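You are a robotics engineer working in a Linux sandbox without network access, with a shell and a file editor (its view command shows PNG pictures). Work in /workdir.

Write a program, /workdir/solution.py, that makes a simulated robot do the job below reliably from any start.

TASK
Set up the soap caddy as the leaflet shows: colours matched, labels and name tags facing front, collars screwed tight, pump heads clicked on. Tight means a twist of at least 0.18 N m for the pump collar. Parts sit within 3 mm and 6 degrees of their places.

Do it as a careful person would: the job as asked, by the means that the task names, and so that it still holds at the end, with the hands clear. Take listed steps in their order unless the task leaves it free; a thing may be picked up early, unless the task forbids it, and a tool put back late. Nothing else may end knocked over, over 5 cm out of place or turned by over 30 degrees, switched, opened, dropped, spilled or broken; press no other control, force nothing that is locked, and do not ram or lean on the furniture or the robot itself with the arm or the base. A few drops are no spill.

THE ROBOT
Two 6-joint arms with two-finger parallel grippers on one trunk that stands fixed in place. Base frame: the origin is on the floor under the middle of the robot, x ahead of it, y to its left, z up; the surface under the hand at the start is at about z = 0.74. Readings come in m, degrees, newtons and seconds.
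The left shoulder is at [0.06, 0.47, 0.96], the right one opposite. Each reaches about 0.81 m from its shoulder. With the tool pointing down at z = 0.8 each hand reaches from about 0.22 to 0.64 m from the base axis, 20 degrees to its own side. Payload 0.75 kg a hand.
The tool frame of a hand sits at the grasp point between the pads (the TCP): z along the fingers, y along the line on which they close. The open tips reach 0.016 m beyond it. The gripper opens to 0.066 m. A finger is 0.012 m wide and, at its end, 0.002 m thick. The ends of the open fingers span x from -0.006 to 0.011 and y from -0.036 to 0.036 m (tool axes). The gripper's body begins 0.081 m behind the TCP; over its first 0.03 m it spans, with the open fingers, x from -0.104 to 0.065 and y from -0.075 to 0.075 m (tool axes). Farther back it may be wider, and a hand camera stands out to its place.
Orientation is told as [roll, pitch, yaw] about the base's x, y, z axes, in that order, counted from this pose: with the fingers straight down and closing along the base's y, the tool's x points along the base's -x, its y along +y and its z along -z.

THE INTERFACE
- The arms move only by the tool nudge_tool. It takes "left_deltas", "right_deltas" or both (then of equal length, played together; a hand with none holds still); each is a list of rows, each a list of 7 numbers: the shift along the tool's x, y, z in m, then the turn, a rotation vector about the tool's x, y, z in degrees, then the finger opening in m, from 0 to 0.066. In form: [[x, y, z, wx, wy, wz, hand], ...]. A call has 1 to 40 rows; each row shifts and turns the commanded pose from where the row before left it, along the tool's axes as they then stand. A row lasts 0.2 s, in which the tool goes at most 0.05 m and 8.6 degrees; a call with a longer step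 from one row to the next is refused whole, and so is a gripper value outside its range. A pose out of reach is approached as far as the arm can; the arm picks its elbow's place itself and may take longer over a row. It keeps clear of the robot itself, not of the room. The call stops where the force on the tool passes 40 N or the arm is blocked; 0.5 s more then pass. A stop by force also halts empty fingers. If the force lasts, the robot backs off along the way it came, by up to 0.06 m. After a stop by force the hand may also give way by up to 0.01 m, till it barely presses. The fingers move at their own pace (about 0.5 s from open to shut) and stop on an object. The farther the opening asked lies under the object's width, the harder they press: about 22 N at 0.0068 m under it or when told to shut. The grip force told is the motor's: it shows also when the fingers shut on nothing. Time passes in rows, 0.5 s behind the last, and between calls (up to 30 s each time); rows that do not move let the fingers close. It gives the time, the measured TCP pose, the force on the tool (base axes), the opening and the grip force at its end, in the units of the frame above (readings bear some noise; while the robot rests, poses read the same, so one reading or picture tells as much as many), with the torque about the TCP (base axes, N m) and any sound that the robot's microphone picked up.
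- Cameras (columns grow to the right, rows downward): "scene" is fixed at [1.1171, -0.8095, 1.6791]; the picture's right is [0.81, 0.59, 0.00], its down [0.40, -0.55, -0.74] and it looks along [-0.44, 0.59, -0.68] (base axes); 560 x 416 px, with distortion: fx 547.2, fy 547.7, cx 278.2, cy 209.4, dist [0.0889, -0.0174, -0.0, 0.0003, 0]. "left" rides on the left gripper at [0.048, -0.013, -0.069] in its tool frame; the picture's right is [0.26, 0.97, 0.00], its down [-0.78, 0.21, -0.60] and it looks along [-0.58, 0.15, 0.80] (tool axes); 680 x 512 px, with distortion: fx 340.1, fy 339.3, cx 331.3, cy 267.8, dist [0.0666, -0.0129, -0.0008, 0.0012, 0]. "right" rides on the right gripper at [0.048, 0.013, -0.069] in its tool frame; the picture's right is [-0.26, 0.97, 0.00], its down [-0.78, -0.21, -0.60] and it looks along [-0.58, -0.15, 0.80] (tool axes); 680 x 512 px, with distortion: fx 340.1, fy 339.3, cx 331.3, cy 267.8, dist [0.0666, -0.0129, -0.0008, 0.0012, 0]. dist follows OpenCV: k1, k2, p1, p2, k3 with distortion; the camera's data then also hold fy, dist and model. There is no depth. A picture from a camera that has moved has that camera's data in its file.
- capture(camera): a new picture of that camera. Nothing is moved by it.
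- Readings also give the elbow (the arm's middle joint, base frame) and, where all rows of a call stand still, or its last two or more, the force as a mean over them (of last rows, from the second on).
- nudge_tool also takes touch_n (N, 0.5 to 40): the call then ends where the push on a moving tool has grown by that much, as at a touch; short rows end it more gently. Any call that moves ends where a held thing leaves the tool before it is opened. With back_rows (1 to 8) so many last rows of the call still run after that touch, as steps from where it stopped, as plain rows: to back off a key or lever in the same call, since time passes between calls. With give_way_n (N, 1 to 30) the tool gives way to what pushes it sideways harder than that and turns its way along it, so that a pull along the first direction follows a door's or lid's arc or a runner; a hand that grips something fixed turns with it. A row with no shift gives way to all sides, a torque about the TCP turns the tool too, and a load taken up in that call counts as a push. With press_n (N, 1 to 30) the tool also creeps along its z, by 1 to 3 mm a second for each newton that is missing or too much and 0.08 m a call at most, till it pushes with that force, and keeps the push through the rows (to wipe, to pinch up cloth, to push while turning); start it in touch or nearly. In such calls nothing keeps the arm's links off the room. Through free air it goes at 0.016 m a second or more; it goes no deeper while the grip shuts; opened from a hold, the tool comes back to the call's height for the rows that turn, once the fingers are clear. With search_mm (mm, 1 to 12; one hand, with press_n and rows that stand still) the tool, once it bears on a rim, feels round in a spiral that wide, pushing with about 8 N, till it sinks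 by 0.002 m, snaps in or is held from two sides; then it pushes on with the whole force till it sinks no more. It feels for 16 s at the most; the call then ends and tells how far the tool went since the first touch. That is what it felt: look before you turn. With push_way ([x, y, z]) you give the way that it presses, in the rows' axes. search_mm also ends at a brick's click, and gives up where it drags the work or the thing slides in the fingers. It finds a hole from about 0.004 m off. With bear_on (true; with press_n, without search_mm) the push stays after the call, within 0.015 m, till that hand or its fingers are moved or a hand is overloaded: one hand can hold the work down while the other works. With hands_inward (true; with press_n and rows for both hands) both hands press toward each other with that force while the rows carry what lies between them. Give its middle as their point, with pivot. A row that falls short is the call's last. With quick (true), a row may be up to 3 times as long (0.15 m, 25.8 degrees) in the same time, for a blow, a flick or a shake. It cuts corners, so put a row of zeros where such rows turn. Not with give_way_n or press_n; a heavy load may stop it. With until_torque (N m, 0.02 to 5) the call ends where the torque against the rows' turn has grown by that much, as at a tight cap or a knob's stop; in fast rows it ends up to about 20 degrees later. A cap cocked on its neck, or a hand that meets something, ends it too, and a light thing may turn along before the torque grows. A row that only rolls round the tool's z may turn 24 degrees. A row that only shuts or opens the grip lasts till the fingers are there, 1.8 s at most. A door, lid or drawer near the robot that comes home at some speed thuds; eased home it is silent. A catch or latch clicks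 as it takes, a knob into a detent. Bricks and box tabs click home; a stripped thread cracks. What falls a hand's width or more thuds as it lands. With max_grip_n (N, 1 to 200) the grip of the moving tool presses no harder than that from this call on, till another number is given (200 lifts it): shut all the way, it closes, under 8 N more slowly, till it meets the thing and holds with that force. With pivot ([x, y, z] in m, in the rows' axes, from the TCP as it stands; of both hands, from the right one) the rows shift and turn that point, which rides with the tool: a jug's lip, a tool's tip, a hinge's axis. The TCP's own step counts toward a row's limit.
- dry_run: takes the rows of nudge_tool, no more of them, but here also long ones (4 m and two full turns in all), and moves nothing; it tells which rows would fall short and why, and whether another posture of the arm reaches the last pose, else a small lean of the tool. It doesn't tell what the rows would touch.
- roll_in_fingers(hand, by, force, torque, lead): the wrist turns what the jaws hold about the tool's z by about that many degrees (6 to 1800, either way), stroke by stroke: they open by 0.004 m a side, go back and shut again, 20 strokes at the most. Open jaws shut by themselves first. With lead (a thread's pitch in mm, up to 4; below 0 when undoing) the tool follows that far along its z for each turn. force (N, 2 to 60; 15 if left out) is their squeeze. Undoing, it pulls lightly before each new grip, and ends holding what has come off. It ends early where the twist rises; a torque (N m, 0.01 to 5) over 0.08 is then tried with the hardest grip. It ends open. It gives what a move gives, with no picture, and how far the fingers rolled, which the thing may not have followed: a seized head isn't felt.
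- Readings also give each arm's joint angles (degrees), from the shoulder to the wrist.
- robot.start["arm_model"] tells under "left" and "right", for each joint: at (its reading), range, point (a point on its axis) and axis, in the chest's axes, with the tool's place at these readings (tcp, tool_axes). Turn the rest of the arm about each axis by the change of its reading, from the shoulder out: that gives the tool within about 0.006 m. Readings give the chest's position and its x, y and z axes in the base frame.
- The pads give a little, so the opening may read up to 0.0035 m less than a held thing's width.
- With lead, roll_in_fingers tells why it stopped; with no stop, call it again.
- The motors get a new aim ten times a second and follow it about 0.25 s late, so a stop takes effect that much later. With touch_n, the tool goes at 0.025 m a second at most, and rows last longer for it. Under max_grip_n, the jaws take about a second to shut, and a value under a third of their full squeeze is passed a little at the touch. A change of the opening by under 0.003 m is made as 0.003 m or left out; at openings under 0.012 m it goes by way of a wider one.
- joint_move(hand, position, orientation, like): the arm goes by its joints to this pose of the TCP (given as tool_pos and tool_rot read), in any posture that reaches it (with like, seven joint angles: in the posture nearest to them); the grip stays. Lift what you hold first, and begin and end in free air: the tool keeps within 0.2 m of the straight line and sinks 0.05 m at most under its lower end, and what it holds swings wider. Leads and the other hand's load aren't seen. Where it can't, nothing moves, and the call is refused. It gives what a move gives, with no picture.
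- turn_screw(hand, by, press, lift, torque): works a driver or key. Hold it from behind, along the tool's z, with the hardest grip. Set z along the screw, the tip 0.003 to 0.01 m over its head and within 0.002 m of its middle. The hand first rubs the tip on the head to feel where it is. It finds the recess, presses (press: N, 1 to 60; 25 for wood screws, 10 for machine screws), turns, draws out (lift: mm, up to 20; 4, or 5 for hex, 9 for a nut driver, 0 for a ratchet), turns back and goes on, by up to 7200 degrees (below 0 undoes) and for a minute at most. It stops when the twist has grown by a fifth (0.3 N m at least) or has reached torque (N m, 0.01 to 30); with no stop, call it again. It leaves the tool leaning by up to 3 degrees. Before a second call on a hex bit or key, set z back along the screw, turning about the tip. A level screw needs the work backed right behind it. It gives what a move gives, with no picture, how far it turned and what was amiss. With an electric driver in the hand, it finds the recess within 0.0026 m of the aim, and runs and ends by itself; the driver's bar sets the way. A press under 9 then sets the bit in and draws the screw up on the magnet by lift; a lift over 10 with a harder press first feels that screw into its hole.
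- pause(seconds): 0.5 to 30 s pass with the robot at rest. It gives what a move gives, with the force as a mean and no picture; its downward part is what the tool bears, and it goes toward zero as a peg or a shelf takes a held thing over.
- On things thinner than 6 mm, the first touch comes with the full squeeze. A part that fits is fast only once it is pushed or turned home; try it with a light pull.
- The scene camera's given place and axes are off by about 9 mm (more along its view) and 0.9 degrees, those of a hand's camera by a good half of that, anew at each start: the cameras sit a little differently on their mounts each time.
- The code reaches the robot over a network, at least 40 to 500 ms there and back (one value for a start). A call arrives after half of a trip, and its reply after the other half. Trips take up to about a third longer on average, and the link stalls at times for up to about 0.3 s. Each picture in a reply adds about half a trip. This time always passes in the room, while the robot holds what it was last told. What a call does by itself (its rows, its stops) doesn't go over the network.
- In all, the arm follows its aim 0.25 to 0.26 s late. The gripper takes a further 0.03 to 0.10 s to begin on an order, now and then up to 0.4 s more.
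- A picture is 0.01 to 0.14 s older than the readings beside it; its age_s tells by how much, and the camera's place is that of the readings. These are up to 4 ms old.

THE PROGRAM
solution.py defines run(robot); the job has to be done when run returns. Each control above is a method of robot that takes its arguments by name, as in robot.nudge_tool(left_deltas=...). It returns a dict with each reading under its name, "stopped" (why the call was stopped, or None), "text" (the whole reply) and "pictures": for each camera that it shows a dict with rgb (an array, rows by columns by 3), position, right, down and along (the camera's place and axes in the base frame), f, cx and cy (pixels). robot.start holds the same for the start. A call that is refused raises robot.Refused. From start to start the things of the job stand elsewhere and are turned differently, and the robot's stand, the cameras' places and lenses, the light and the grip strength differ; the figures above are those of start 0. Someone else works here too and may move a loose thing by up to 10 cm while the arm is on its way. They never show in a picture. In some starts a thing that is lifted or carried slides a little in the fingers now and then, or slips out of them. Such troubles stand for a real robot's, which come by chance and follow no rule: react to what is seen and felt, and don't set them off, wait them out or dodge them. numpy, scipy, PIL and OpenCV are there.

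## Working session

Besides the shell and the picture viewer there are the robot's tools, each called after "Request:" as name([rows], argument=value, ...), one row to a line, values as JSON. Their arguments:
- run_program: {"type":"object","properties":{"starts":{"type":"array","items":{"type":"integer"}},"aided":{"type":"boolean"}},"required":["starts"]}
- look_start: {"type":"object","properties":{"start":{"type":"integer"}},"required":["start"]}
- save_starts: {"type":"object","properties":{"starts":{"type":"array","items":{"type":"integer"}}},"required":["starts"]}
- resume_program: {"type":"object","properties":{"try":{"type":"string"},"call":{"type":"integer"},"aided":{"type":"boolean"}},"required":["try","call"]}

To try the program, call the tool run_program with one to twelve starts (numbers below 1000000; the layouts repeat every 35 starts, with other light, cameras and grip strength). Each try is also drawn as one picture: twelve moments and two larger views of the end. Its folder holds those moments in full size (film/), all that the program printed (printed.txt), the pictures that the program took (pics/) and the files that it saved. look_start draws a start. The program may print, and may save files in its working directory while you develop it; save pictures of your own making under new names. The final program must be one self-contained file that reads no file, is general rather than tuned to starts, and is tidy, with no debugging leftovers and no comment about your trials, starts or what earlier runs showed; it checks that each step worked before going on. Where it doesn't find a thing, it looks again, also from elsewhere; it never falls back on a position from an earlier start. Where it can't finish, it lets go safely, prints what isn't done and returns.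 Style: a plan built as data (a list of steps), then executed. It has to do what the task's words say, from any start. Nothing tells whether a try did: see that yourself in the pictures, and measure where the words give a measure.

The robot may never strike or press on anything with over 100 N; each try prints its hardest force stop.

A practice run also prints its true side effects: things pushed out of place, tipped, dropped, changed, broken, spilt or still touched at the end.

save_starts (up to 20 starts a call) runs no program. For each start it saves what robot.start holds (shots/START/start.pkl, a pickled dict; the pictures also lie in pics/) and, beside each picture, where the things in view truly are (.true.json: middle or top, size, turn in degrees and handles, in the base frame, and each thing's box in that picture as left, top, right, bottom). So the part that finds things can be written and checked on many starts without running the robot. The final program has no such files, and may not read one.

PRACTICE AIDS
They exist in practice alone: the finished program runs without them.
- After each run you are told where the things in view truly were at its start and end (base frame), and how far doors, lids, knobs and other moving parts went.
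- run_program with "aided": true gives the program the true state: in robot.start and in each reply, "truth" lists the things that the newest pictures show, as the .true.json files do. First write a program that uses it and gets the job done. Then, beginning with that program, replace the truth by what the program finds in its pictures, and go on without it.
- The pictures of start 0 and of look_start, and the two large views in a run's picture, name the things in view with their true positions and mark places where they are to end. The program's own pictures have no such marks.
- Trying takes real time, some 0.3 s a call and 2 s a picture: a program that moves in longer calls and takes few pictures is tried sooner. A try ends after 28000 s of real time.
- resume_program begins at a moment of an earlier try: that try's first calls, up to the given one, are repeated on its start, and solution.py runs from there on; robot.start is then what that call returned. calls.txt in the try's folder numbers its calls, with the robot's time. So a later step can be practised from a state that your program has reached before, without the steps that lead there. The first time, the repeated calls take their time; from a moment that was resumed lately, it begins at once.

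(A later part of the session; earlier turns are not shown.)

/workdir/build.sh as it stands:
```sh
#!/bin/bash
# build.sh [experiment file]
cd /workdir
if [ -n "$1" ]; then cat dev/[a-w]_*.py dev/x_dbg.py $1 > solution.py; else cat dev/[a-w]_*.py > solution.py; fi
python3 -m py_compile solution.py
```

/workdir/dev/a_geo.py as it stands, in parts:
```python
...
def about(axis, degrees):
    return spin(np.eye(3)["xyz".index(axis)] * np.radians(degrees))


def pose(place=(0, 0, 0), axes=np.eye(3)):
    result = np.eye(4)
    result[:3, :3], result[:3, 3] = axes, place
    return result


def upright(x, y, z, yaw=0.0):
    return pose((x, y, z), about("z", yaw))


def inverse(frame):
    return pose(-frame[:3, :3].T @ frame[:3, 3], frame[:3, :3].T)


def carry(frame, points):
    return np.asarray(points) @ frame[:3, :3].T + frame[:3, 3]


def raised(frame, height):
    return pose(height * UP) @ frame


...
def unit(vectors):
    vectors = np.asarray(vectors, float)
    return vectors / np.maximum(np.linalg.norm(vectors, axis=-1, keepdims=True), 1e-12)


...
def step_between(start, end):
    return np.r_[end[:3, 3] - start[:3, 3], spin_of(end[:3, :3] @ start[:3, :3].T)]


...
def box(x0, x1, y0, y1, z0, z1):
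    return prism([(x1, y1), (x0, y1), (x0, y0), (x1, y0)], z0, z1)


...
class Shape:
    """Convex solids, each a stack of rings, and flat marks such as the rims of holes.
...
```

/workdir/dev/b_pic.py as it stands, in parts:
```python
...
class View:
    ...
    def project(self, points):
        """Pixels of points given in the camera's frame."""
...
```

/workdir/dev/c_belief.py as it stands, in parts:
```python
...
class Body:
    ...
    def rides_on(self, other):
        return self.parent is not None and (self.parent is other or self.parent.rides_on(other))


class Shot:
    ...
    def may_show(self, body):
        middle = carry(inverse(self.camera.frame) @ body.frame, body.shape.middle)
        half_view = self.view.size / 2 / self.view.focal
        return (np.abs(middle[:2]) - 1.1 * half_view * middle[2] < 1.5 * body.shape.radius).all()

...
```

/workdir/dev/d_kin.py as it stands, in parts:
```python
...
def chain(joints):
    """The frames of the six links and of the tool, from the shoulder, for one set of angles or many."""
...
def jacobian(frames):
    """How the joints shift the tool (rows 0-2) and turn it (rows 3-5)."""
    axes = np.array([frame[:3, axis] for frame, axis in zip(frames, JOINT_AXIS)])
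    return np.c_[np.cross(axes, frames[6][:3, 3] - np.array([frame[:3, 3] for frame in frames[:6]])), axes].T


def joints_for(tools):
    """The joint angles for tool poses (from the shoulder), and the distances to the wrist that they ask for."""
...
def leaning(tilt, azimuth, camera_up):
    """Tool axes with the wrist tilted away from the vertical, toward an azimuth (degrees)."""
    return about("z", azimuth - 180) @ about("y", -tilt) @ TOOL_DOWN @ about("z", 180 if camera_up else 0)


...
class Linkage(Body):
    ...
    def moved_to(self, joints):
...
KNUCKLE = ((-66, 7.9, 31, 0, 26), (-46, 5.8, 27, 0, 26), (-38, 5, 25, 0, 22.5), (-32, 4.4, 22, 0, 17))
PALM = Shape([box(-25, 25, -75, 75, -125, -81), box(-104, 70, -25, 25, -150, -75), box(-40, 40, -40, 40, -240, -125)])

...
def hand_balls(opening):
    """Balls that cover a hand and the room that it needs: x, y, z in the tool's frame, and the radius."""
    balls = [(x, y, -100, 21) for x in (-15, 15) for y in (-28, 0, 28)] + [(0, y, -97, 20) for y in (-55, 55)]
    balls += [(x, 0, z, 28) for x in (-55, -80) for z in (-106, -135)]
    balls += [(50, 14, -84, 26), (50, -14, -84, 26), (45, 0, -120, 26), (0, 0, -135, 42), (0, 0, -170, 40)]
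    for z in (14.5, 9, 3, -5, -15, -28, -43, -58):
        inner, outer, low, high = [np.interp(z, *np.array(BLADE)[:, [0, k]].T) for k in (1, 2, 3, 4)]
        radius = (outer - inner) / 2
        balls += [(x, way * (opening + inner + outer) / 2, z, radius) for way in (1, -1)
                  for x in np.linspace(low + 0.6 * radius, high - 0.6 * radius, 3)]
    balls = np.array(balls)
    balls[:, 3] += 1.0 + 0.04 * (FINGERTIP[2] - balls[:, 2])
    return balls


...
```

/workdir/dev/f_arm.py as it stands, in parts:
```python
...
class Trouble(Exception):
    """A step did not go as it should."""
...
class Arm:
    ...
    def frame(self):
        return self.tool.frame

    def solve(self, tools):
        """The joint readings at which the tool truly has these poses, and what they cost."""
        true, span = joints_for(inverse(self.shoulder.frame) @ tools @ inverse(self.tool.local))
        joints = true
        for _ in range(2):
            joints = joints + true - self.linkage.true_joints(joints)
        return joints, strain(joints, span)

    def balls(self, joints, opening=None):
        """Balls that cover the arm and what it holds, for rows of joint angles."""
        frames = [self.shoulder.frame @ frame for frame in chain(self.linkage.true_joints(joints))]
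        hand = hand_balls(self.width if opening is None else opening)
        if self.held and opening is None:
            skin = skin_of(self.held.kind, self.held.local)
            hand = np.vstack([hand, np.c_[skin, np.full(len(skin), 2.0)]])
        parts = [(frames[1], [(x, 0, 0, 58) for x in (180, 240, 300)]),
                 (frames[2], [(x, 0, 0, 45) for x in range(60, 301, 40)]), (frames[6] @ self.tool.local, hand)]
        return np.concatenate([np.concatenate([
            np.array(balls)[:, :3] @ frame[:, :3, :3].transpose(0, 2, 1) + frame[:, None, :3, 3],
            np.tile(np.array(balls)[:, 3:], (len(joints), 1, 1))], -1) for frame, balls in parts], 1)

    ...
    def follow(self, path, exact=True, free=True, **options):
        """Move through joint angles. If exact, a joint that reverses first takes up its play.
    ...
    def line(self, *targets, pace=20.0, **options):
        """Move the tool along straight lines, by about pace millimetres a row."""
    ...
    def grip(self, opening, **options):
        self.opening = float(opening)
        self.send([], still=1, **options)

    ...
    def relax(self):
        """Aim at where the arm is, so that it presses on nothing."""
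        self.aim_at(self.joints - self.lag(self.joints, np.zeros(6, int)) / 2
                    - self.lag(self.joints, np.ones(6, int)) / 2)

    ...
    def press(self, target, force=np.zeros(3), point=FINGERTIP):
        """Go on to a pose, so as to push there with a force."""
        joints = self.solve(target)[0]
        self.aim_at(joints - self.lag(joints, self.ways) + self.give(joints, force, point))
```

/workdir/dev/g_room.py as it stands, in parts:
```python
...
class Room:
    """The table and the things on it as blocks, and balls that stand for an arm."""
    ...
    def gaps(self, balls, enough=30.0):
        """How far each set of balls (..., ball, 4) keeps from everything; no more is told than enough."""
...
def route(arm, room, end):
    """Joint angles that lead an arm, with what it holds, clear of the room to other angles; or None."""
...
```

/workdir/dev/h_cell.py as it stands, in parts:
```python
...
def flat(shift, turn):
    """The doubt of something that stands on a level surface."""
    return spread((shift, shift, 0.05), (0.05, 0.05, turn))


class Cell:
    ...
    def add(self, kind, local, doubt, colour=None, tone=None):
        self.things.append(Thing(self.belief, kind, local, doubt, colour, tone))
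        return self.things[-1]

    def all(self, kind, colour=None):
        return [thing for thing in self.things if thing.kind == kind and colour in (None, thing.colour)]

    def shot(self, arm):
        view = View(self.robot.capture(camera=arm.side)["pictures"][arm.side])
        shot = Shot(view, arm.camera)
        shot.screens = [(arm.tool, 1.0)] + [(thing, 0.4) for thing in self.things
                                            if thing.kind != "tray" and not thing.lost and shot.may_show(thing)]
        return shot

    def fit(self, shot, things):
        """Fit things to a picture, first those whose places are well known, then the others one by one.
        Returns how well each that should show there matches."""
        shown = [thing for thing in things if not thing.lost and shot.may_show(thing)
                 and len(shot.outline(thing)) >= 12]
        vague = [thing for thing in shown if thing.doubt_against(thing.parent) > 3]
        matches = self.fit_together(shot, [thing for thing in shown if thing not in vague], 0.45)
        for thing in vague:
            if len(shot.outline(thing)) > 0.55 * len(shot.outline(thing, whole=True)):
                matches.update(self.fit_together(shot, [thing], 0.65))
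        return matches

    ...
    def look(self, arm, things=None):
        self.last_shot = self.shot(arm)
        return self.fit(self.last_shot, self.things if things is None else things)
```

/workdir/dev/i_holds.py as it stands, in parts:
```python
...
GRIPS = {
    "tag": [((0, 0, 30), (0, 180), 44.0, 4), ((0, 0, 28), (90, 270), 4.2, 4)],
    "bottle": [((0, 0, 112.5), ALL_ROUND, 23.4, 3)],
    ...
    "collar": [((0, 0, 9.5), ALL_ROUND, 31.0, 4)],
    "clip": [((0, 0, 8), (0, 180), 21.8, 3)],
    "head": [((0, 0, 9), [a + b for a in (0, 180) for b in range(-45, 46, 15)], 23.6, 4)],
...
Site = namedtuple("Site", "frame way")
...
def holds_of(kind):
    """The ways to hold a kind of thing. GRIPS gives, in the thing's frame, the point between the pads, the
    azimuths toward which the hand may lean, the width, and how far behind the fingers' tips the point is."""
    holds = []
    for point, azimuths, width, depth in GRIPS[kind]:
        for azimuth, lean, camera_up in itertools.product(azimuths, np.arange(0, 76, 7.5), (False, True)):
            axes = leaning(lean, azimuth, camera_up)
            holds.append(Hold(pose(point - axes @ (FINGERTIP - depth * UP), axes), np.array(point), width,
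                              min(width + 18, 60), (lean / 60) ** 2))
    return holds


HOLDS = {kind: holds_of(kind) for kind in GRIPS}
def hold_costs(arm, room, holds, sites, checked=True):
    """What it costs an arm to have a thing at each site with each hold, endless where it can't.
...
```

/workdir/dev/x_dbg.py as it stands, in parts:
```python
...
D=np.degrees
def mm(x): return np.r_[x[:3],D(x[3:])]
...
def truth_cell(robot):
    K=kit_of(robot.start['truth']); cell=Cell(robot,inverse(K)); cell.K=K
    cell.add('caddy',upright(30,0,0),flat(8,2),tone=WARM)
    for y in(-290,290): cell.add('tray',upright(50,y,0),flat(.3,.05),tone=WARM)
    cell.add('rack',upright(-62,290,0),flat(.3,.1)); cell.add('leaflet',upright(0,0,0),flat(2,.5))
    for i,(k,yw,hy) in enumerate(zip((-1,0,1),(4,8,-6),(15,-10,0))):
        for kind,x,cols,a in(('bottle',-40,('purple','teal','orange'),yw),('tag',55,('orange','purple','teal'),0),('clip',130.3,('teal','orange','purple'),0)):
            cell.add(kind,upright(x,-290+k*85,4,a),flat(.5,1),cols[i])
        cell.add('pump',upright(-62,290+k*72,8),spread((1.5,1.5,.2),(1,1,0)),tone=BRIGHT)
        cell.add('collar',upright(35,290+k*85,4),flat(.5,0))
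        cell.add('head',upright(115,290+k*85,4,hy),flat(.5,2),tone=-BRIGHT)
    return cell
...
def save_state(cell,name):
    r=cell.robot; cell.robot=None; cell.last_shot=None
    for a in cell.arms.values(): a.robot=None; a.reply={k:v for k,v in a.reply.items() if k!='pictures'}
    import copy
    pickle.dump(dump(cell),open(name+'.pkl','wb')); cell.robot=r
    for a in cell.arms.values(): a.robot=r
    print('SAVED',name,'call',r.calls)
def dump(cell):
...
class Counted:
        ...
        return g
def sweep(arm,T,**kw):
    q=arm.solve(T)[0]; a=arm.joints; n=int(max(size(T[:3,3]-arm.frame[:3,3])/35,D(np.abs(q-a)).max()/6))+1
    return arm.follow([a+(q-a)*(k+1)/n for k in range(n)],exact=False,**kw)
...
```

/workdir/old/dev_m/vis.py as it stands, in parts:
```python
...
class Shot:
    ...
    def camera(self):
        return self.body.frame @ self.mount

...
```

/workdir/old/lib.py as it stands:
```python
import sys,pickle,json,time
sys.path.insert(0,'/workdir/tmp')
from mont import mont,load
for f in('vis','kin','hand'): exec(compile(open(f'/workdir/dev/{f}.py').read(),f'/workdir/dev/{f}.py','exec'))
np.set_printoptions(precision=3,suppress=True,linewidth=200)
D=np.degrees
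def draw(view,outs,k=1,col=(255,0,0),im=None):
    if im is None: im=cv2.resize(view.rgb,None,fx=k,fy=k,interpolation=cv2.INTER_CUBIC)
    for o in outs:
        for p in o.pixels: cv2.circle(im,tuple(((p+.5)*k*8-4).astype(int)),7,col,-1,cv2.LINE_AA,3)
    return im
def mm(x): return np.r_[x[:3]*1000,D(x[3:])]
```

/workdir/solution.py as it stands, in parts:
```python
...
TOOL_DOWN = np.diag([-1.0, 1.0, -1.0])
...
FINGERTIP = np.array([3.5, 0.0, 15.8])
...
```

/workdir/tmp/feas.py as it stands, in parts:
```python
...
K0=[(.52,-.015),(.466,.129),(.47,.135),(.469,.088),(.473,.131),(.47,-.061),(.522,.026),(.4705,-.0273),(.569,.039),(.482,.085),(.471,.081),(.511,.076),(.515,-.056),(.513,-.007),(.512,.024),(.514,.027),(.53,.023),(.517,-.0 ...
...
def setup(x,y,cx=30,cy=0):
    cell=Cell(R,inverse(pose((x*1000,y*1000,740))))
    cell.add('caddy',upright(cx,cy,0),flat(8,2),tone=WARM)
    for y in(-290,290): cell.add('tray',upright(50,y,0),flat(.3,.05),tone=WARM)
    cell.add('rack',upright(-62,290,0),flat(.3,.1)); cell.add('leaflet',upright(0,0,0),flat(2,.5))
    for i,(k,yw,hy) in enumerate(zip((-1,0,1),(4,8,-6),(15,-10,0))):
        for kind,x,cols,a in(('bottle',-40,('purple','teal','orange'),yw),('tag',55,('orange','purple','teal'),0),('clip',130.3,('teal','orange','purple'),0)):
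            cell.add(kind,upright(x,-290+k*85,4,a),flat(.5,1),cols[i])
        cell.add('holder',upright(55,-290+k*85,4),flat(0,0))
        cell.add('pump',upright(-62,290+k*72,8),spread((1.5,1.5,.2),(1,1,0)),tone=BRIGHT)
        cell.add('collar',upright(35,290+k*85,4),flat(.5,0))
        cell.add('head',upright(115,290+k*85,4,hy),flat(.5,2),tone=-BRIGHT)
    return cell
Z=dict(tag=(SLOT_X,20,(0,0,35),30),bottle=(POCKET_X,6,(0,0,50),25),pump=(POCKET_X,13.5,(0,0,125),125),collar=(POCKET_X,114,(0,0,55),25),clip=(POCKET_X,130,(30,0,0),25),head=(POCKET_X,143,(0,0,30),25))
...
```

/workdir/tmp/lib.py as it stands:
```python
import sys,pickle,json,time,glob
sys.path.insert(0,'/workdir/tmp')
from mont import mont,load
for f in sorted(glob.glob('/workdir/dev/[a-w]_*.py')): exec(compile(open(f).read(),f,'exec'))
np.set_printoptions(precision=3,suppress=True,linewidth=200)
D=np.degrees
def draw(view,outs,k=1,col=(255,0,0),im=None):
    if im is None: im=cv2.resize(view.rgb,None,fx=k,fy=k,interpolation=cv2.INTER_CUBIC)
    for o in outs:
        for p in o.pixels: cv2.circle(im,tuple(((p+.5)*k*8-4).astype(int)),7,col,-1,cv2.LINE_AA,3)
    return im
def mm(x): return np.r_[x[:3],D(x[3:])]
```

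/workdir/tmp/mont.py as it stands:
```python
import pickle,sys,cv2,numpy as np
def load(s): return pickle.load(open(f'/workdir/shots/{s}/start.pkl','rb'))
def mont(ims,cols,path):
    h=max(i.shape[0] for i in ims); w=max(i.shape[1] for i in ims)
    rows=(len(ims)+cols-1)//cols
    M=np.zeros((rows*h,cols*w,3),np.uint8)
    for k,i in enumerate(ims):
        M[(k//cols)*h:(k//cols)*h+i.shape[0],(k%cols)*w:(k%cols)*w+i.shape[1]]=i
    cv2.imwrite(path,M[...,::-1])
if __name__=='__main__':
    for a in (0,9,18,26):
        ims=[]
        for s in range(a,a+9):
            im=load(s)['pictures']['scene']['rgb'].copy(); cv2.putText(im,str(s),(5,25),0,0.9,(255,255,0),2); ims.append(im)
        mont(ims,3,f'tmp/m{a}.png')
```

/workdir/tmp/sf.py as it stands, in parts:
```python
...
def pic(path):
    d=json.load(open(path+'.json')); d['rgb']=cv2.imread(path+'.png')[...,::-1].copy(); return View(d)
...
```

```bash
cd /workdir; python3 - <<'EOF'
p='dev/h_cell.py'; s=open(p).read()
s=s.replace('''        shot.screens = [(arm.tool, 1.0)] + [(thing, 0.4) for thing in self.things
                                            if thing.kind != "tray" and not thing.lost and shot.may_show(thing)]
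''','''        shot.screens = [(body, margin) for body, margin in [
            (arm.tool, 1.0), (arm.other.tool, 2.0), (arm.other.palm, 4.0),
            *[(thing, 0.4) for thing in self.things if thing.kind != "tray" and not thing.lost]] if shot.may_show(body)]
''')
s=s.replace("shown = [thing for thing in things if not thing.lost and shot.may_show(thing)","shown = [thing for thing in things if thing.kind != \"holder\" and not thing.lost and shot.may_show(thing)")
s+='''
    def room(self, arm=None, without=(), later=()):
        """What is in an arm's way: the things, and the other arm where it is and will later be."""
        things = [thing for thing in self.things if thing not in without and not thing.lost
                  and not any(thing.rides_on(each.tool) for each in self.arms.values())]
        if arm is None:
            return Room(things)
        balls = arm.other.balls(np.array([arm.other.joints, *later])).reshape(-1, 4)
        return Room(things, balls[balls[:, 3] > 7] + [0, 0, 0, 8])

    def travel(self, arm, joints, ask_way=True):
        """Take an arm to joint angles by a clear route; the other arm makes way if need be."""
        room = self.room(arm)
        path = route(arm, room, joints) if Room([], room.balls).gaps(arm.balls(joints[None]))[0] > 0 else None
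        if path is None and ask_way:
            self.park(arm.other)
            path = route(arm, self.room(arm), joints)
        if path is None:
            raise Trouble(f"no clear route for the {arm.side} arm")
        arm.follow(path, exact=False)

    def park(self, arm):
        self.travel(arm, joints_for(pose((330, 0, 110), TOOL_DOWN))[0], ask_way=False)

    def viewpoint(self, arm, point, distance, rise, azimuth=None, later=(), spare=15.0):
        """Joint angles from which an arm's camera sees a point, as near as may be to a distance, an angle
        of rise and an azimuth (or its opposite); None if there are none. spare: how near the point
        the line of sight may pass through things."""
        grid = np.array(list(itertools.product(distance * np.array([0.8, 1, 1.25, 1.6]), range(10, 90, 11),
                                               range(0, 360, 20), range(0, 360, 45))))
        far, up, around, roll = grid.T
        axes = Rotation.from_euler("ZYZX", np.c_[around, -90 - up, roll + 90, 0 * up - 8], degrees=True).as_matrix()
        back = np.c_[np.cos(np.radians(around)), np.sin(np.radians(around)), np.tan(np.radians(up))]
        cameras = np.tile(np.eye(4), (len(grid), 1, 1))
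        cameras[:, :3, :3], cameras[:, :3, 3] = axes, point + far[:, None] * unit(back)
        joints, costs = arm.solve(cameras @ inverse(arm.camera.local))
        costs += 6 * np.log(far / distance) ** 2 + ((up - rise) / 20) ** 2 + 0.15 * ((joints - arm.joints) ** 2).sum(1)
        if azimuth is not None:
            costs += 3 * np.sin(np.radians(around - azimuth)) ** 2
        order = np.argsort(costs)[:np.isfinite(costs).sum()]
        room = self.room(arm, later=later)
        for batch in np.array_split(order, len(order) // 60 + 1) if len(order) else ():
            sight = point + np.linspace(spare, far[batch] - 20, 20).T[..., None] * unit(back[batch])[:, None]
            clear = (room.gaps(arm.balls(joints[batch])) > 15) & \\
                (room.gaps(np.concatenate([sight, np.zeros(sight.shape[:2] + (1,))], -1)) > 0)
            if clear.any():
                return joints[batch[clear.argmax()]]
        return None
'''
open(p,'w').write(s)
p='dev/x_dbg.py'; s=open(p).read()
s=s.replace("        cell.add('pump',","        cell.add('holder',upright(55,-290+k*85,4),flat(0,0))\n        cell.add('pump',")
s=s[:s.index("def sweep(")]+'''def sweep(cell,arm,T): cell.travel(arm,arm.solve(T)[0])
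def rel(a,b,T=np.eye(4)): return mm(step_between(T,inverse(b.frame)@a.frame))
def see(cell,a,P,d,rise,az=None,name='see',**k):
    q=cell.viewpoint(a,np.array(P,float),d,rise,az,**k); cell.travel(a,q); return look(cell,a,name)
def calib(cell):
    for a,g in((cell.arms['right'],-1),(cell.arms['left'],1)):
        a.relax()
        see(cell,a,(50,g*290,10),330,70,spare=140); see(cell,a,(60,g*260,10),260,55,90,spare=140); see(cell,a,(30,g*40,30),260,55); see(cell,a,(20,g*290,30),260,60,0,spare=140)
'''
open(p,'w').write(s)
EOF
cat > exp/e15.py <<'EOF'
def run(robot):
    robot=Counted(robot); cell=truth_cell(robot); calib(cell); R=cell.arms['right']; L=cell.arms['left']; save_state(cell,'s0')
    out=[]
    R.grip(20)
    for T in (pose((90,-110,150),leaning(10,180,0)),pose((90,-110,150),leaning(0,270,0)),pose((90,-110,150),leaning(0,100,0))):
        q=R.solve(T)[0]; P=carry(T,(0,0,-95)); print(R.solve(T))
        v=cell.viewpoint(L,P,260,10,90,later=[q],spare=140); cell.travel(L,v); cell.travel(R,q); look(cell,L,'hand')
        out.append((cell.last_shot.view.rgb,inverse(L.camera.frame)@R.frame,[inverse(L.camera.frame)@R.shoulder.frame@f for f in R.linkage.frames],R.width,robot.calls))
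    pickle.dump(out,open('hand.pkl','wb'))
    cell.park(L); R.grip(0)
    rec=[]
    for T in (pose((-60,-110,30),leaning(10,220,0)),pose((130,-120,30),leaning(35,220,0))):
        sweep(cell,R,raised(T,60)); T=raised(T,-carry(T,FINGERTIP)[2]); R.line(raised(T,10)); R.line(raised(T,1)); q=R.solve(T)[0]
        for F in ((0,0,0),(0,0,-5),(0,0,-10),(0,0,-15),(0,0,-20),(6,0,-20),(0,6,-20),(-6,0,-20),(0,-6,-20),(0,0,-20),(0,0,-10),(0,0,0)):
            R.press(T,np.array(F,float)); r=R.reply; f=np.array(r['right_ft_force']); m=np.array(r['right_moment'])
            tau=jacobian(chain(R.joints)).T@np.r_[f/1000,m]
            print(F,'tip',carry(R.frame,FINGERTIP)-carry(T,FINGERTIP),'F',f,'dq',D(R.aim-R.joints),'tau',tau); rec.append((R.aim-R.joints,tau))
        R.line(raised(T,60),free=False)
    pickle.dump(rec,open('rec.pkl','wb'))
EOF
./build.sh exp/e15.py
```

```text
(no output)
```

Request:
run_program(starts=[7], aided=true)

```text
start 7: the program crashed; ended at 2 s after 1 calls; force stops 0; side effects: none; picture: runs/022_start7/film.png
truly, at the start (base frame, m): square pump bottle middle [0.429, -0.317, 0.803], turned 98.0 degrees; name tag middle [0.524, -0.232, 0.762], turned 90.0 degrees; dip tube pump middle [0.41, 0.191, 0.819], turned 90.0 degrees; lock clip middle [0.605, -0.403, 0.75], turned 90.0 degrees; square pump bottle middle [0.429, -0.232, 0.803], turned 84.0 degrees; name tag middle [0.523, -0.402, 0.762], turned 90.0 degrees; dip tube pump middle [0.41, 0.263, 0.819], turned 90.0 degrees; lock clip middle [0.606, -0.318, 0.75], turned 90.0 degrees; square pump bottle middle [0.428, -0.402, 0.803], turned 94.0 degrees; name tag middle [0.524, -0.317, 0.762], turned 90.0 degrees; dip tube pump middle [0.411, 0.335, 0.819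], turned 90.0 degrees; lock clip middle [0.606, -0.233, 0.75], turned 90.0 degrees; pump collar middle [0.507, 0.178, 0.752], turned 90.0 degrees; press-on pump head middle [0.6, 0.181, 0.754], turned 105.0 degrees; pump collar middle [0.507, 0.263, 0.752], turned 90.0 degrees; press-on pump head middle [0.601, 0.26, 0.754], turned 80.0 degrees
truly, at the end (base frame, m): square pump bottle middle [0.429, -0.317, 0.803], turned 98.0 degrees; name tag middle [0.524, -0.232, 0.762], turned 90.0 degrees; dip tube pump middle [0.41, 0.191, 0.819], turned 90.0 degrees; lock clip middle [0.605, -0.403, 0.75], turned 90.0 degrees; square pump bottle middle [0.429, -0.232, 0.803], turned 84.0 degrees; name tag middle [0.523, -0.402, 0.762], turned 90.0 degrees; dip tube pump middle [0.41, 0.263, 0.819], turned 90.0 degrees; lock clip middle [0.606, -0.318, 0.75], turned 90.0 degrees; square pump bottle middle [0.428, -0.402, 0.803], turned 94.0 degrees; name tag middle [0.524, -0.317, 0.762], turned 90.0 degrees; dip tube pump middle [0.411, 0.335, 0.819], turned 90.0 degrees; lock clip middle [0.606, -0.233, 0.75], turned 90.0 degrees; pump collar middle [0.507, 0.178, 0.752], turned 90.0 degrees; press-on pump head middle [0.6, 0.181, 0.754], turned 105.0 degrees; pump collar middle [0.507, 0.263, 0.752], turned 90.0 degrees; press-on pump head middle [0.601, 0.26, 0.754], turned 80.0 degrees
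Traceback (most recent call last):
  File "solution.py", line 1321, in run
    robot=Counted(robot); cell=truth_cell(robot); calib(cell); R=cell.arms['right']; L=cell.arms['left']; save_state(cell,'s0')
                                                  ~~~~~^^^^^^
  File "solution.py", line 1319, in calib
    see(cell,a,(50,g*290,10),330,70,spare=140); see(cell,a,(60,g*260,10),260,55,90,spare=140); see(cell,a,(30,g*40,30),260,55); see(cell,a,(20,g*290,30),260,60,0,spare=140)
    ~~~^^^^^^^^^^^^^^^^^^^^^^^^^^^^^^^^^^^^^^^
  File "solution.py", line 1315, in see
    q=cell.viewpoint(a,np.array(P,float),d,rise,az,**k); cell.travel(a,q); return look(cell,a,name)
  File "solution.py", line 1113, in viewpoint
    axes = Rotation.from_euler("ZYZX", np.c_[around, -90 - up, roll + 90, 0 * up - 8], degrees=True).as_matrix()
           ~~~~~~~~~~~~~~~~~~~^^^^^^^^^^^^^^^^^^^^^^^^^^^^^^^^^^^^^^^^^^^^^^^^^^^^^^^^^^^^^^^^^^^^^^
  File "scipy/spatial/transform/_rotation.pyx", line 1413, in scipy.spatial.transform._rotation.Rotation.from_euler
ValueError: Expected axis specification to be a non-empty string of upto 3 characters, got ZYZX
```

```bash
cd /workdir; python3 - <<'EOF'
p='dev/h_cell.py'; s=open(p).read()
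s=s.replace('''Rotation.from_euler("ZYZX", np.c_[around, -90 - up, roll + 90, 0 * up - 8], degrees=True).as_matrix()''','''Rotation.from_euler("ZYZ", np.c_[around, -90 - up, roll], degrees=True).as_matrix() @ about("x", -8)''')
open(p,'w').write(s)
EOF
cat > tmp/t8.py <<'EOF'
from feas import *
cell=setup(*K0[7]); R_=cell.arms['right']; L=cell.arms['left']
for a,g in((R_,-1),(L,1)):
    for args,k in((((50,g*290,10),330,70),dict(spare=140)),(((60,g*260,10),260,55,90),dict(spare=140)),(((30,g*40,30),260,55),{}),(((20,g*290,30),260,60,0),dict(spare=140))):
        t=time.time(); q=cell.viewpoint(a,np.array(args[0],float),*args[1:],**k); t1=time.time(); p=route(a,cell.room(a),q); a.joints=q; a.linkage.moved_to(q); print(D(q),len(p),a.camera.frame[:3,3],carry(inverse(a.camera.frame),args[0]),t1-t,time.time()-t1)
EOF
cd tmp; python3 t8.py; cd ..; ./build.sh exp/e15.py
```

```text
[26.453 18.14  82.295  2.813 80.915 51.412] 6 [ -56.836 -200.354  309.082] [  0.    -45.927 326.788] 0.023891210556030273 0.009183883666992188
[ 33.46   40.377  60.5    -7.276  82.461 100.074] 9 [  33.462 -109.498  220.344] [ -0.    -36.185 257.47 ] 0.023735523223876953 0.010970115661621094
[ 53.478  26.719  84.503 -11.468  46.254 103.991] 8 [-113.608   12.269  240.344] [  0.    -36.185 257.47 ] 0.022935152053833008 0.009136676788330078
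[  8.912  33.55   68.053  20.275  80.239 129.865] 13 [ 129.881 -290.     265.64 ] [  0.    -36.185 257.47 ] 0.022244930267333984 0.00948953628540039
[-32.953  23.292  73.368  -3.429  83.964 -57.387] 7 [-56.836 200.354 309.082] [ -0.    -45.927 326.788] 0.021215200424194336 0.009237051010131836
[  4.741  41.079  80.805 -55.238  87.079  -9.829] 9 [ 33.462 410.502 220.344] [ -0.    -36.185 257.47 ] 0.02281928062438965 0.008969545364379883
[-21.029  39.304  79.792 -65.635  69.068 -23.381] 10 [  3.462 190.502 240.344] [ -0.    -36.185 257.47 ] 0.02159905433654785 0.009296894073486328
[-20.343   7.901 107.71  -21.146  55.089 -35.021] 11 [-89.881 290.    265.64 ] [  0.    -36.185 257.47 ] 0.024870872497558594 0.01342916488647461
```

Request:
run_program(starts=[7], aided=true)

```text
start 7: the program crashed; ended at 80 s after 36 calls; force stops 1, the hardest at 40 N; side effects: sc bottle1 is still touched; picture: runs/023_start7/film.png
truly, at the start (base frame, m): square pump bottle middle [0.429, -0.317, 0.803], turned 98.0 degrees; name tag middle [0.524, -0.232, 0.762], turned 90.0 degrees; dip tube pump middle [0.41, 0.191, 0.819], turned 90.0 degrees; lock clip middle [0.605, -0.403, 0.75], turned 90.0 degrees; square pump bottle middle [0.429, -0.232, 0.803], turned 84.0 degrees; name tag middle [0.523, -0.402, 0.762], turned 90.0 degrees; dip tube pump middle [0.41, 0.263, 0.819], turned 90.0 degrees; lock clip middle [0.606, -0.318, 0.75], turned 90.0 degrees; square pump bottle middle [0.428, -0.402, 0.803], turned 94.0 degrees; name tag middle [0.524, -0.317, 0.762], turned 90.0 degrees; dip tube pump middle [0.411, 0.335, 0.819], turned 90.0 degrees; lock clip middle [0.606, -0.233, 0.75], turned 90.0 degrees; pump collar middle [0.507, 0.178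, 0.752], turned 90.0 degrees; press-on pump head middle [0.6, 0.181, 0.754], turned 105.0 degrees; pump collar middle [0.507, 0.263, 0.752], turned 90.0 degrees; press-on pump head middle [0.601, 0.26, 0.754], turned 80.0 degrees
truly, at the end (base frame, m): square pump bottle middle [0.429, -0.317, 0.803], turned 98.0 degrees; name tag middle [0.524, -0.233, 0.762], turned 90.0 degrees; dip tube pump middle [0.41, 0.191, 0.819], turned 90.0 degrees; lock clip middle [0.605, -0.403, 0.75], turned 90.0 degrees; square pump bottle middle [0.433, -0.222, 0.807], turned 87.0 degrees; name tag middle [0.523, -0.403, 0.762], turned 90.0 degrees; dip tube pump middle [0.41, 0.263, 0.819], turned 90.0 degrees; lock clip middle [0.606, -0.318, 0.75], turned 90.0 degrees; square pump bottle middle [0.428, -0.402, 0.803], turned 94.0 degrees; name tag middle [0.524, -0.318, 0.762], turned 90.0 degrees; dip tube pump middle [0.411, 0.335, 0.819], turned 90.0 degrees; lock clip middle [0.606, -0.233, 0.75], turned 90.0 degrees; pump collar middle [0.507, 0.178, 0.752], turned 90.0 degrees; press-on pump head middle [0.6, 0.181, 0.754], turned 105.0 degrees; pump collar middle [0.507, 0.263, 0.752], turned 90.0 degrees; press-on pump head middle [0.601, 0.26, 0.754], turned 80.0 degrees

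   look 3 see tool [ 0.21 -0.29 -0.27 -0.01  0.01 -0.27]  0.4s
   look 4 see tool [ 1.2   0.44  0.13  0.15  0.3  -0.1 ] orange clip:0.47 0.2s
   look 5 see tool [ 4.24  0.54 -3.32  2.06 -1.07 -1.33]  0.4s
   look 6 see tool [ 1.45  0.96  2.43 -0.19 -0.42  0.5 ] pump:0.39 0.7s
   look 7 see tool [-0.26  1.09 -0.04 -0.13  0.07  0.18]  0.3s
   look 8 see tool [ 0.59  0.26 -0.75  0.11 -0.04  0.04]  0.2s
SAVED s0 call 18
(array([ 0.61,  0.97,  0.58, -0.1 ,  1.5 ,  0.58]), array(0.72))
   look 9 hand tool [-0.63  1.32  0.11 -0.   -0.21 -0.19]  0.2s
(array([ 0.58,  1.17,  0.2 , -0.  ,  1.84, -1.03]), array(inf))
   look 10 hand tool [-0.04  0.36  0.24  0.   -0.06 -0.  ]  0.1s
(array([ 0.58,  1.17,  0.2 , -0.  ,  1.83,  1.94]), array(inf))
   look 11 hand tool [-0.19  0.27  0.25  0.01 -0.04 -0.07]  0.2s
(0, 0, 0) tip [ 3.19 14.46 20.31] F [-3.4  2.8 30.4] dq [-1.74  2.69  1.01  1.41 -0.06  2.07] tau [  2.11 -13.88  -6.81  -1.33   0.16  -0.37]
(0, 0, -5) tip [ 2.5  15.32 19.83] F [-3.   3.5 39.1] dq [-1.87  4.01  1.71  1.46  0.26  2.79] tau [  2.24 -18.12  -9.22  -1.73  -0.08  -0.47]
      ! 79.7 ['stopped (right hand): the force on the tool passed its limit at 40 N (the readings are from after the stop); the commanded pose is now the measured one']
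Traceback (most recent call last):
  File "solution.py", line 1334, in run
    R.press(T,np.array(F,float)); r=R.reply; f=np.array(r['right_ft_force']); m=np.array(r['right_moment'])
    ~~~~~~~^^^^^^^^^^^^^^^^^^^^^
  File "solution.py", line 928, in press
    self.aim_at(joints - self.lag(joints, self.ways) + self.give(joints, force, point))
    ~~~~~~~~~~~^^^^^^^^^^^^^^^^^^^^^^^^^^^^^^^^^^^^^^^^^^^^^^^^^^^^^^^^^^^^^^^^^^^^^^^^
  File "solution.py", line 1251, in aim_at
    def aim_at(self,aim): self._abs=aim.copy(); _aim_at(self,aim)
                                                ~~~~~~~^^^^^^^^^^
  File "solution.py", line 896, in aim_at
    self.check()
    ~~~~~~~~~~^^
  File "solution.py", line 820, in check
    raise Trouble(f"the {self.side} arm was held up: {self.reply['stopped'] or 'out of reach'}")
<run_path>.Trouble: the right arm was held up: stopped (right hand): the force on the tool passed its limit at 40 N (the readings are from after the stop); the commanded pose is now the measured one
```

```bash
cd /workdir/tmp; cat > v3.py <<'EOF'
from lib import *
from sf import pic
out=pickle.load(open('../runs/023_start7/hand.pkl','rb')); fs=sorted(glob.glob('../runs/023_start7/pics/*_left.png'))[-3:]; ims=[]
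for (rgb,T,F,w,c),f in zip(out,fs):
    v=pic(f[:-4]); im=(255*(rgb/255.)**.5).astype(np.uint8); k=2; im=cv2.resize(im,None,fx=k,fy=k,interpolation=cv2.INTER_CUBIC)
    def seg(a,b,col): 
        p=v.project(carry(T,np.linspace(a,b,8))); cv2.polylines(im,[((p+.5)*k).astype(np.int32)],False,col,1,cv2.LINE_AA)
    for z in(-60,-81,-111,-140,-200):
        seg((0,-75,z),(0,75,z),(255,0,0)); seg((-104,0,z),(65,0,z),(0,255,0))
        for y in(-75,-50,-25,0,25,50,75): seg((0,y,z-3),(0,y,z+3),(255,0,0))
        for x in(-100,-75,-50,-25,25,50,65): seg((x,0,z-3),(x,0,z+3),(0,255,0))
    c=((v.project(carry(T,(0,0,-95)))+.5)*k).astype(int); im=np.pad(im,((400,400),(400,400),(0,0)))[c[1]+50:c[1]+750,c[0]+80:c[0]+720]; ims.append(im); print(inverse(T)[:3,3],w)
mont(ims,3,'/workdir/tmp/a.png')
EOF
python3 v3.py
```

```text
[  37.02   253.41  -148.109] 20.0
[-259.892   28.911 -143.309] 20.0
[ 263.478   10.385 -164.916] 20.0
```

View /workdir/tmp/a.png

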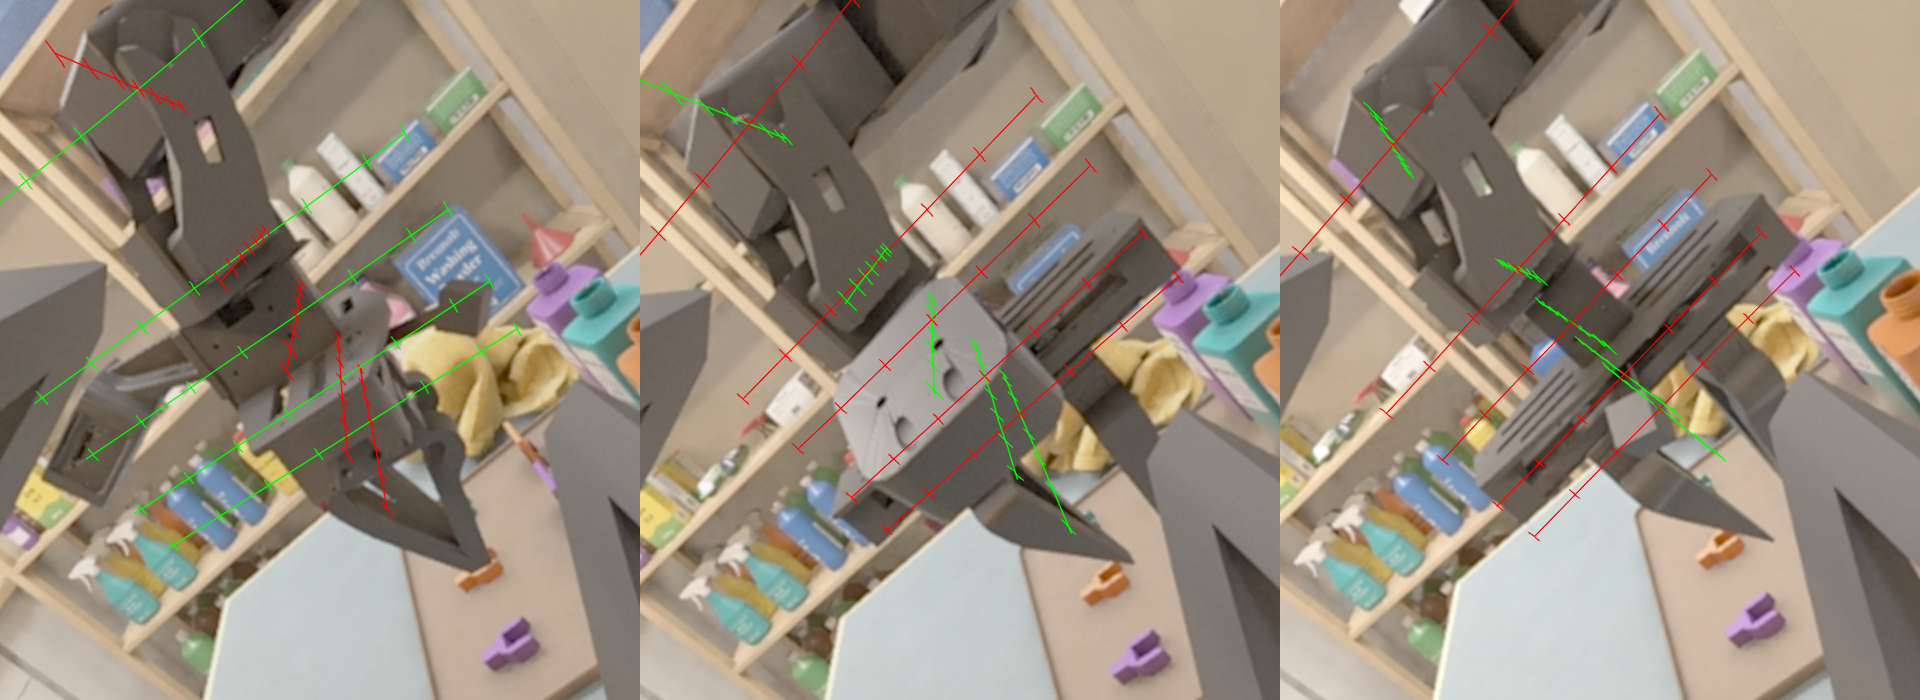

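```bash
cd /workdir; python3 - <<'EOF'
p='dev/d_kin.py'; s=open(p).read()
a=s.index("    balls = [(x, y, -100, 21)"); b=s.index("    for z in (14.5")
s=s[:a]+'''    balls = [(x, y, -85, 16) for x in (-11, 4) for y in range(-60, 61, 20)]
    balls += [(55, 10, -79, 15), (55, -10, -79, 15), (35, 0, -100, 20), (-45, 0, -120, 22), (-70, 0, -125, 22),
              (-98, 0, -115, 28), (-5, 0, -112, 32), (0, 0, -145, 30), (0, 0, -175, 30)]
'''+s[b:]
s=s.replace("PALM = Shape([box(-25, 25, -75, 75, -125, -81), box(-104, 70, -25, 25, -150, -75), box(-40, 40, -40, 40, -240, -125)])",
 "PALM = Shape([box(-26, 20, -76, 76, -100, -66), box(-120, -20, -25, 25, -140, -92), box(20, 70, -25, 25, -110, -66),\n              box(-32, 32, -32, 32, -240, -100)])")
open(p,'w').write(s)
p='dev/f_arm.py'; s=open(p).read()
s=s.replace("[(x, 0, 0, 45) for x in range(60, 301, 40)]","[(x, 0, 0, 42) for x in range(60, 301, 30)]")
open(p,'w').write(s)
p='dev/i_holds.py'; s=open(p).read()
s=s.replace('''"clip": [((0, 0, 8), (0, 180), 21.8, 3)],''','''"clip": [((0, 0, 8), (0, 180), 21.8, 3), ((-1.5, 0, 8), (32, 135, 148, 160, 200, 212, 225, 328), 25.5, 4)],''')
s=s.replace("np.arange(0, 76, 7.5)","range(0, 73, 6)").replace("((0, 0, 28), (90, 270), 4.2, 4)","((0, 0, 30), (90, 270), 4.2, 4)")
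open(p,'w').write(s)
EOF
cat > tmp/map.py <<'EOF'
from feas import *
for s in map(int,sys.argv[2:]):
    cell=setup(*K0[s]); arms=list(cell.arms.values()); caddy=cell.all('caddy')[0]; kind=sys.argv[1]; x,z,way,lift=Z[kind]; print('start',s,K0[s],kind)
    stages=list(Z); placed=[]
    for k in stages[:stages.index(kind)+(kind!='tag')]:
        for i,t in enumerate(cell.all(k)): t.parent=caddy; t.local=upright(Z[k][0],(i-1)*72,Z[k][1])
    for yaw in (-20,0,20) if kind=='tag' else (0,):
      for cx in (42,20,0,-20,-45):
        line=f'  yaw {yaw:3d} x {cx:3d} '
        for cy in (-40,-20,0,20,40):
            caddy.local=upright(cx,cy,0,yaw); line+=' | '
            for i in range(3):
                room=Room([o for o in cell.things if o is not cell.all(kind)[i]]); site=Site(caddy.frame@upright(x,(i-1)*72,z),caddy.frame[:3,:3]@way)
                c=[hold_costs(a,room,HOLDS[kind],[site])[0] for a in arms]
                line+=''.join(f"{a.side[0]}{D(np.arccos(min(1,-HOLDS[kind][v.argmin()].tool[2,2]))):02.0f}" if np.isfinite(v.min()) else '...' for a,v in zip(arms,c))+' '
        print(line)
EOF
cd tmp; python3 map.py tag 31 17 30 21
```

```text
start 31 (0.572, 0.027) tag
  yaw -20 x  42  | r42... ...... ......  | r42... ...... ......  | r54... ...... ......  | r54... ...... ...l42  | ...... ...... ...l42 
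  yaw -20 x  20  | ...... ...... ......  | ...... ...... ......  | ...... ...... ......  | r48... ...... ...l36  | r54... ...... ...l36 
  yaw -20 x   0  | r18... r48... ......  | ...... r54... ......  | ...... ...... ......  | r42... ...... ...l36  | r42... ...... ...l30 
  yaw -20 x -20  | r18... r42... ......  | ...... r48... ......  | r24... r54... ...l30  | r36... r54... ...l30  | r36... ...... ...l24 
  yaw -20 x -45  | r12... r36... ......  | r18... r42... ......  | r18... r42... ...l24  | r30... r48... ...l24  | r30... ...... ...l18 
  yaw   0 x  42  | ...... ...... ......  | ...... ...... ......  | ...... ...... ......  | ...... ...... ......  | ...... ...... ...l36 
  yaw   0 x  20  | ...... ...... ......  | ...... ...... ......  | ...... ...... ......  | ...... ...... ......  | ...... ...... ...l30 
  yaw   0 x   0  | r30... ...... ......  | ...... ...... ......  | ...... ...... ......  | ...... ...... ...l30  | ...... ...... ...l24 
  yaw   0 x -20  | r30... ...... ...l48  | ...... ...... ...l48  | ...... ...... ...l42  | ...... ...... ...l24  | ...... ...l48 ...l18 
  yaw   0 x -45  | r24... r54... ...l36  | ...... ...l54 ...l36  | r30... ...l48 ...l24  | r48... ...l42 ...l18  | ...... ...l36 ...l12 
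  yaw  20 x  42  | r54... ...... ...l48  | r54... ...... ...l42  | ...... ...... ...l36  | ...... ...... ...l36  | ...... ...l54 ...l30 
  yaw  20 x  20  | r42... ...... ...l42  | r48... ...... ...l36  | ...... ...l54 ...l30  | ...... ...l48 ...l30  | ...... ...l42 ...l24 
  yaw  20 x   0  | r36... ...l54 ...l30  | r42... ...l48 ...l30  | ...... ...l48 ...l24  | ...... ...l42 ...l18  | ...... ...l36 ...l24 
  yaw  20 x -20  | r36... ...l48 ...l30  | r36... ...l42 ...l24  | ...... ...l42 ...l18  | ...... ...l36 ...l24  | ...l54 ...l30 ...l18 
  yaw  20 x -45  | r30... ...l54 ...l24  | r30... ...l36 ...l18  | ...... ...l30 ...l12  | ...l54 ...l30 ...l12  | ...l42 ...l24 ...l00 
start 17 (0.517, -0.078) tag
  yaw -20 x  42  | r06... r24... r42...  | r12... r24... r54...  | r12... r30... r54...  | r18... r36... ...l54  | r18... r36... ...l48 
  yaw -20 x  20  | r00... r18... r36...  | r06... r18... r42...  | r06... r24... r48l54  | r12... r30... ...l48  | r12... r30... ...l42 
  yaw -20 x   0  | r00... r12... r30...  | r00... r18... r36...  | r00... r18... r42l48  | r06... r24... r54l42  | r06... r24... ...l36 
  yaw -20 x -20  | r00... r06... r24...  | r00... r12... r30...  | r00... r12... r36l42  | r00... r18... r42l36  | r06... r24... r54l30 
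  yaw -20 x -45  | r00... r00... r18...  | r00... r06... r24...  | r00... r06... r24l36  | r00... r12... r30l36  | r00... r18... r36l24 
  yaw   0 x  42  | r12... r24... ......  | r18... r30... ......  | r18... r42... ......  | r24... ...... ......  | r24... ...... ...l48 
  yaw   0 x  20  | r06... r18... r48...  | r12... r24... r54...  | r12... r30... ......  | r18... r36... ...l42  | r24... r48... ...l42 
  yaw   0 x   0  | r00... r12... r36...  | r06... r18... r42...  | r06... r24... ...l54  | r12... r30... ...l48  | r18... r42... ...l36 
  yaw   0 x -20  | r00... r12... r30...  | r00... r12... r36l48  | r06... r18... r48l42  | r06... r24... ...l36  | r12... r30l54 ...l30 
  yaw   0 x -45  | r00... r06... r24l48  | r00... r06... r24l42  | r00... r12... r36l36  | r00... r18l54 r48l30  | r06... r24l42 ...l24 
  yaw  20 x  42  | r18... r24... r30l54  | r24... r30... r36l48  | r24... r30... ...l42  | r30... r36... ...l36  | r30... r48l54 ...l30 
  yaw  20 x  20  | r18... r18... r24l48  | r18... r24... r30l42  | r24... r24... ...l36  | r24... r30l54 ...l30  | r30... r36l48 ...l30 
  yaw  20 x   0  | r12... r18... r24l42  | r12... r18... r30l36  | r18... r24l54 r30l30  | r18... r24l48 ...l18  | r24... r30l42 ...l30 
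  yaw  20 x -20  | r06... r12... r18l36  | r12... r18l54 r24l30  | r12... r18l48 r30l24  | r18... r18l42 ......  | r18... r24l36 ...l24 
  yaw  20 x -45  | r00... r06l54 r12l30  | r06... r12l42 r18l24  | r06... r12l42 r24l18  | r12... r18l36 ...l18  | r12l54 r24l30 ...... 
start 30 (0.517, 0.146) tag
  yaw -20 x  42  | r42l36 ...l30 ...l24  | ...l30 ...l24 ...l24  | ...l24 ...l24 ...l18  | ...l24 ...l18 ...l18  | ...l18 ...l18 ...l12 
  yaw -20 x  20  | ...l30 ...l24 ...l18  | ...l24 ...l18 ...l18  | ...l18 ...l18 ...l12  | ...l18 ...l12 ...l12  | ...l18 ...l12 ...l06 
  yaw -20 x   0  | ...l24 ...l18 ...l12  | ...l18 ...l12 ...l12  | ...l18 ...l12 ...l12  | ...l12 ...l12 ...l06  | ...l12 ...l06 ...l00 
  yaw -20 x -20  | ...l24 ...l12 ...l12  | ...l18 ...l12 ...l06  | ...l12 ...l06 ...l06  | r42l12 ...l06 ...l00  | r54l06 ...l00 ...l00 
  yaw -20 x -45  | ...l18 r48l06 ...l00  | ...l12 r54l06 ...l00  | ...l06 ...l00 ...l00  | r42l06 ...l00 ...l00  | r48l00 ...l00 ...l00 
  yaw   0 x  42  | ...... ...l30 ...l18  | ...... ...l30 ...l12  | ...l42 ...l24 ...l12  | ...l36 ...l18 ...l06  | ...l30 ...l18 ...l06 
  yaw   0 x  20  | ...... ...l24 ...l12  | ...l42 ...l18 ...l06  | ...l30 ...l18 ...l06  | ...l24 ...l12 ...l00  | ...l24 ...l12 ...l00 
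  yaw   0 x   0  | ...... ...l18 ...l06  | ...l30 ...l12 ...l00  | ...l24 ...l12 ...l00  | ...l18 ...l06 ...l00  | ...l18 ...l06 ...l00 
  yaw   0 x -20  | ...l30 ...l12 ...l00  | ...l24 ...l06 ...l00  | ...l18 ...l06 ...l00  | ...l12 ...l00 ...l00  | ...l12 ...l00 ...l00 
  yaw   0 x -45  | ...l24 ...l06 ...l00  | ...l18 ...l00 ...l00  | ...l12 ...l00 ...l00  | ...l06 ...l00 ...l00  | ...l06 ...l00 ...l00 
  yaw  20 x  42  | ...... ...l36 ...l12  | ...... ...l30 ...l06  | ...... ...l24 ...l00  | ...... ...l18 ...l00  | ...l54 ...l18 ...l00 
  yaw  20 x  20  | ...... ...l24 ...l00  | ...... ...l18 ...l00  | ...... ...l18 ...l00  | ...l42 ...l12 ...l00  | ...l36 ...l06 ...l00 
  yaw  20 x   0  | ...... ...l18 ...l00  | ...l42 ...l12 ...l00  | ...l36 ...l06 ...l00  | ...l30 ...l06 ...l00  | ...l24 ...l00 ...l00 
  yaw  20 x -20  | ...l36 ...l12 ...l00  | ...l30 ...l06 ...l00  | ...l24 ...l00 ...l00  | ...l18 ...l00 ...l00  | ...l18 ...l00 ...l00 
  yaw  20 x -45  | ...l24 ...l06 ...l00  | ...l18 ...l00 ...l00  | ...l12 ...l00 ...l00  | ...l12 ...l00 ...l00  | ...l06 ...l00 ...l00 
start 21 (0.527, -0.022) tag
  yaw -20 x  42  | r18... r36... ......  | r18... r42... ...l54  | r24... r42... ...l48  | r30... r48... ...l42  | r30... r54... ...l36 
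  yaw -20 x  20  | r12... r30... r54...  | r18... r36... ...l42  | r18... r42... ...l42  | r24... r42... ...l36  | r24... r48... ...l36 
  yaw -20 x   0  | r06... r24... r42...  | r12... r30... r54l42  | r12... r36... r54l36  | r18... r36... ...l30  | r24... r42... ...l30 
  yaw -20 x -20  | r00... r18... r36...  | r06... r24... r42l36  | r06... r24... r54l30  | r12... r30... ...l24  | r18... r36... ...l24 
  yaw -20 x -45  | r00... r12... r30...  | r00... r18... r36l30  | r06... r18... r42l24  | r06... r24... r48l24  | r12... r30l30 ...l18 
  yaw   0 x  42  | r24... ...... ......  | r30... ...... ......  | r36... ...... ......  | r36... ...... ...l42  | ...... ...... ...l36 
  yaw   0 x  20  | r18... r48... ......  | r24... ...... ......  | r30... ...... ...l30  | r30... ...... ...l36  | r48... ...... ...l30 
  yaw   0 x   0  | r12... r30... ...l54  | r18... r42... ...l48  | r24... r54... ...l30  | r24... ...... ...l30  | r36... ...l48 ...l24 
  yaw   0 x -20  | r12... r24... r54l42  | r12... r36... ...l36  | r18... r42l54 ...l30  | r24... r48l48 ...l24  | r30... r54l42 ...l18 
  yaw   0 x -45  | r06... r18... r42l36  | r06... r24l48 r42l30  | r12... r30l42 r54l24  | r18... r36l36 ...l18  | r24l54 r42l30 ...l12 
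  yaw  20 x  42  | r30... r36... ...l42  | r36... r42... ...l36  | r36... ...l54 ...l30  | r42... ...l54 ...l30  | r48... ...l48 ...l24 
  yaw  20 x  20  | r24... r30... ...l36  | r30... r36l54 ...l30  | r30... ...l48 ...l30  | r36... ...l42 ...l24  | r36... ...l36 ...l18 
  yaw  20 x   0  | r24... r24l54 ...l30  | r24... r30l48 ...l24  | r24... ...l42 ...l24  | r30... ...l36 ...l18  | r36... ...l36 ...l12 
  yaw  20 x -20  | r18... r24l42 ...l24  | r18... r24l42 ...l24  | r24... r36l36 ...l18  | r24l54 ...l36 ...l24  | r30l54 ...l30 ...l12 
  yaw  20 x -45  | r12... r18l36 ...l18  | r18... r24l36 ...l12  | r18l54 r30l30 ...l12  | r18l48 ...l30 ...l06  | r24l42 ...l24 ...l00 
```

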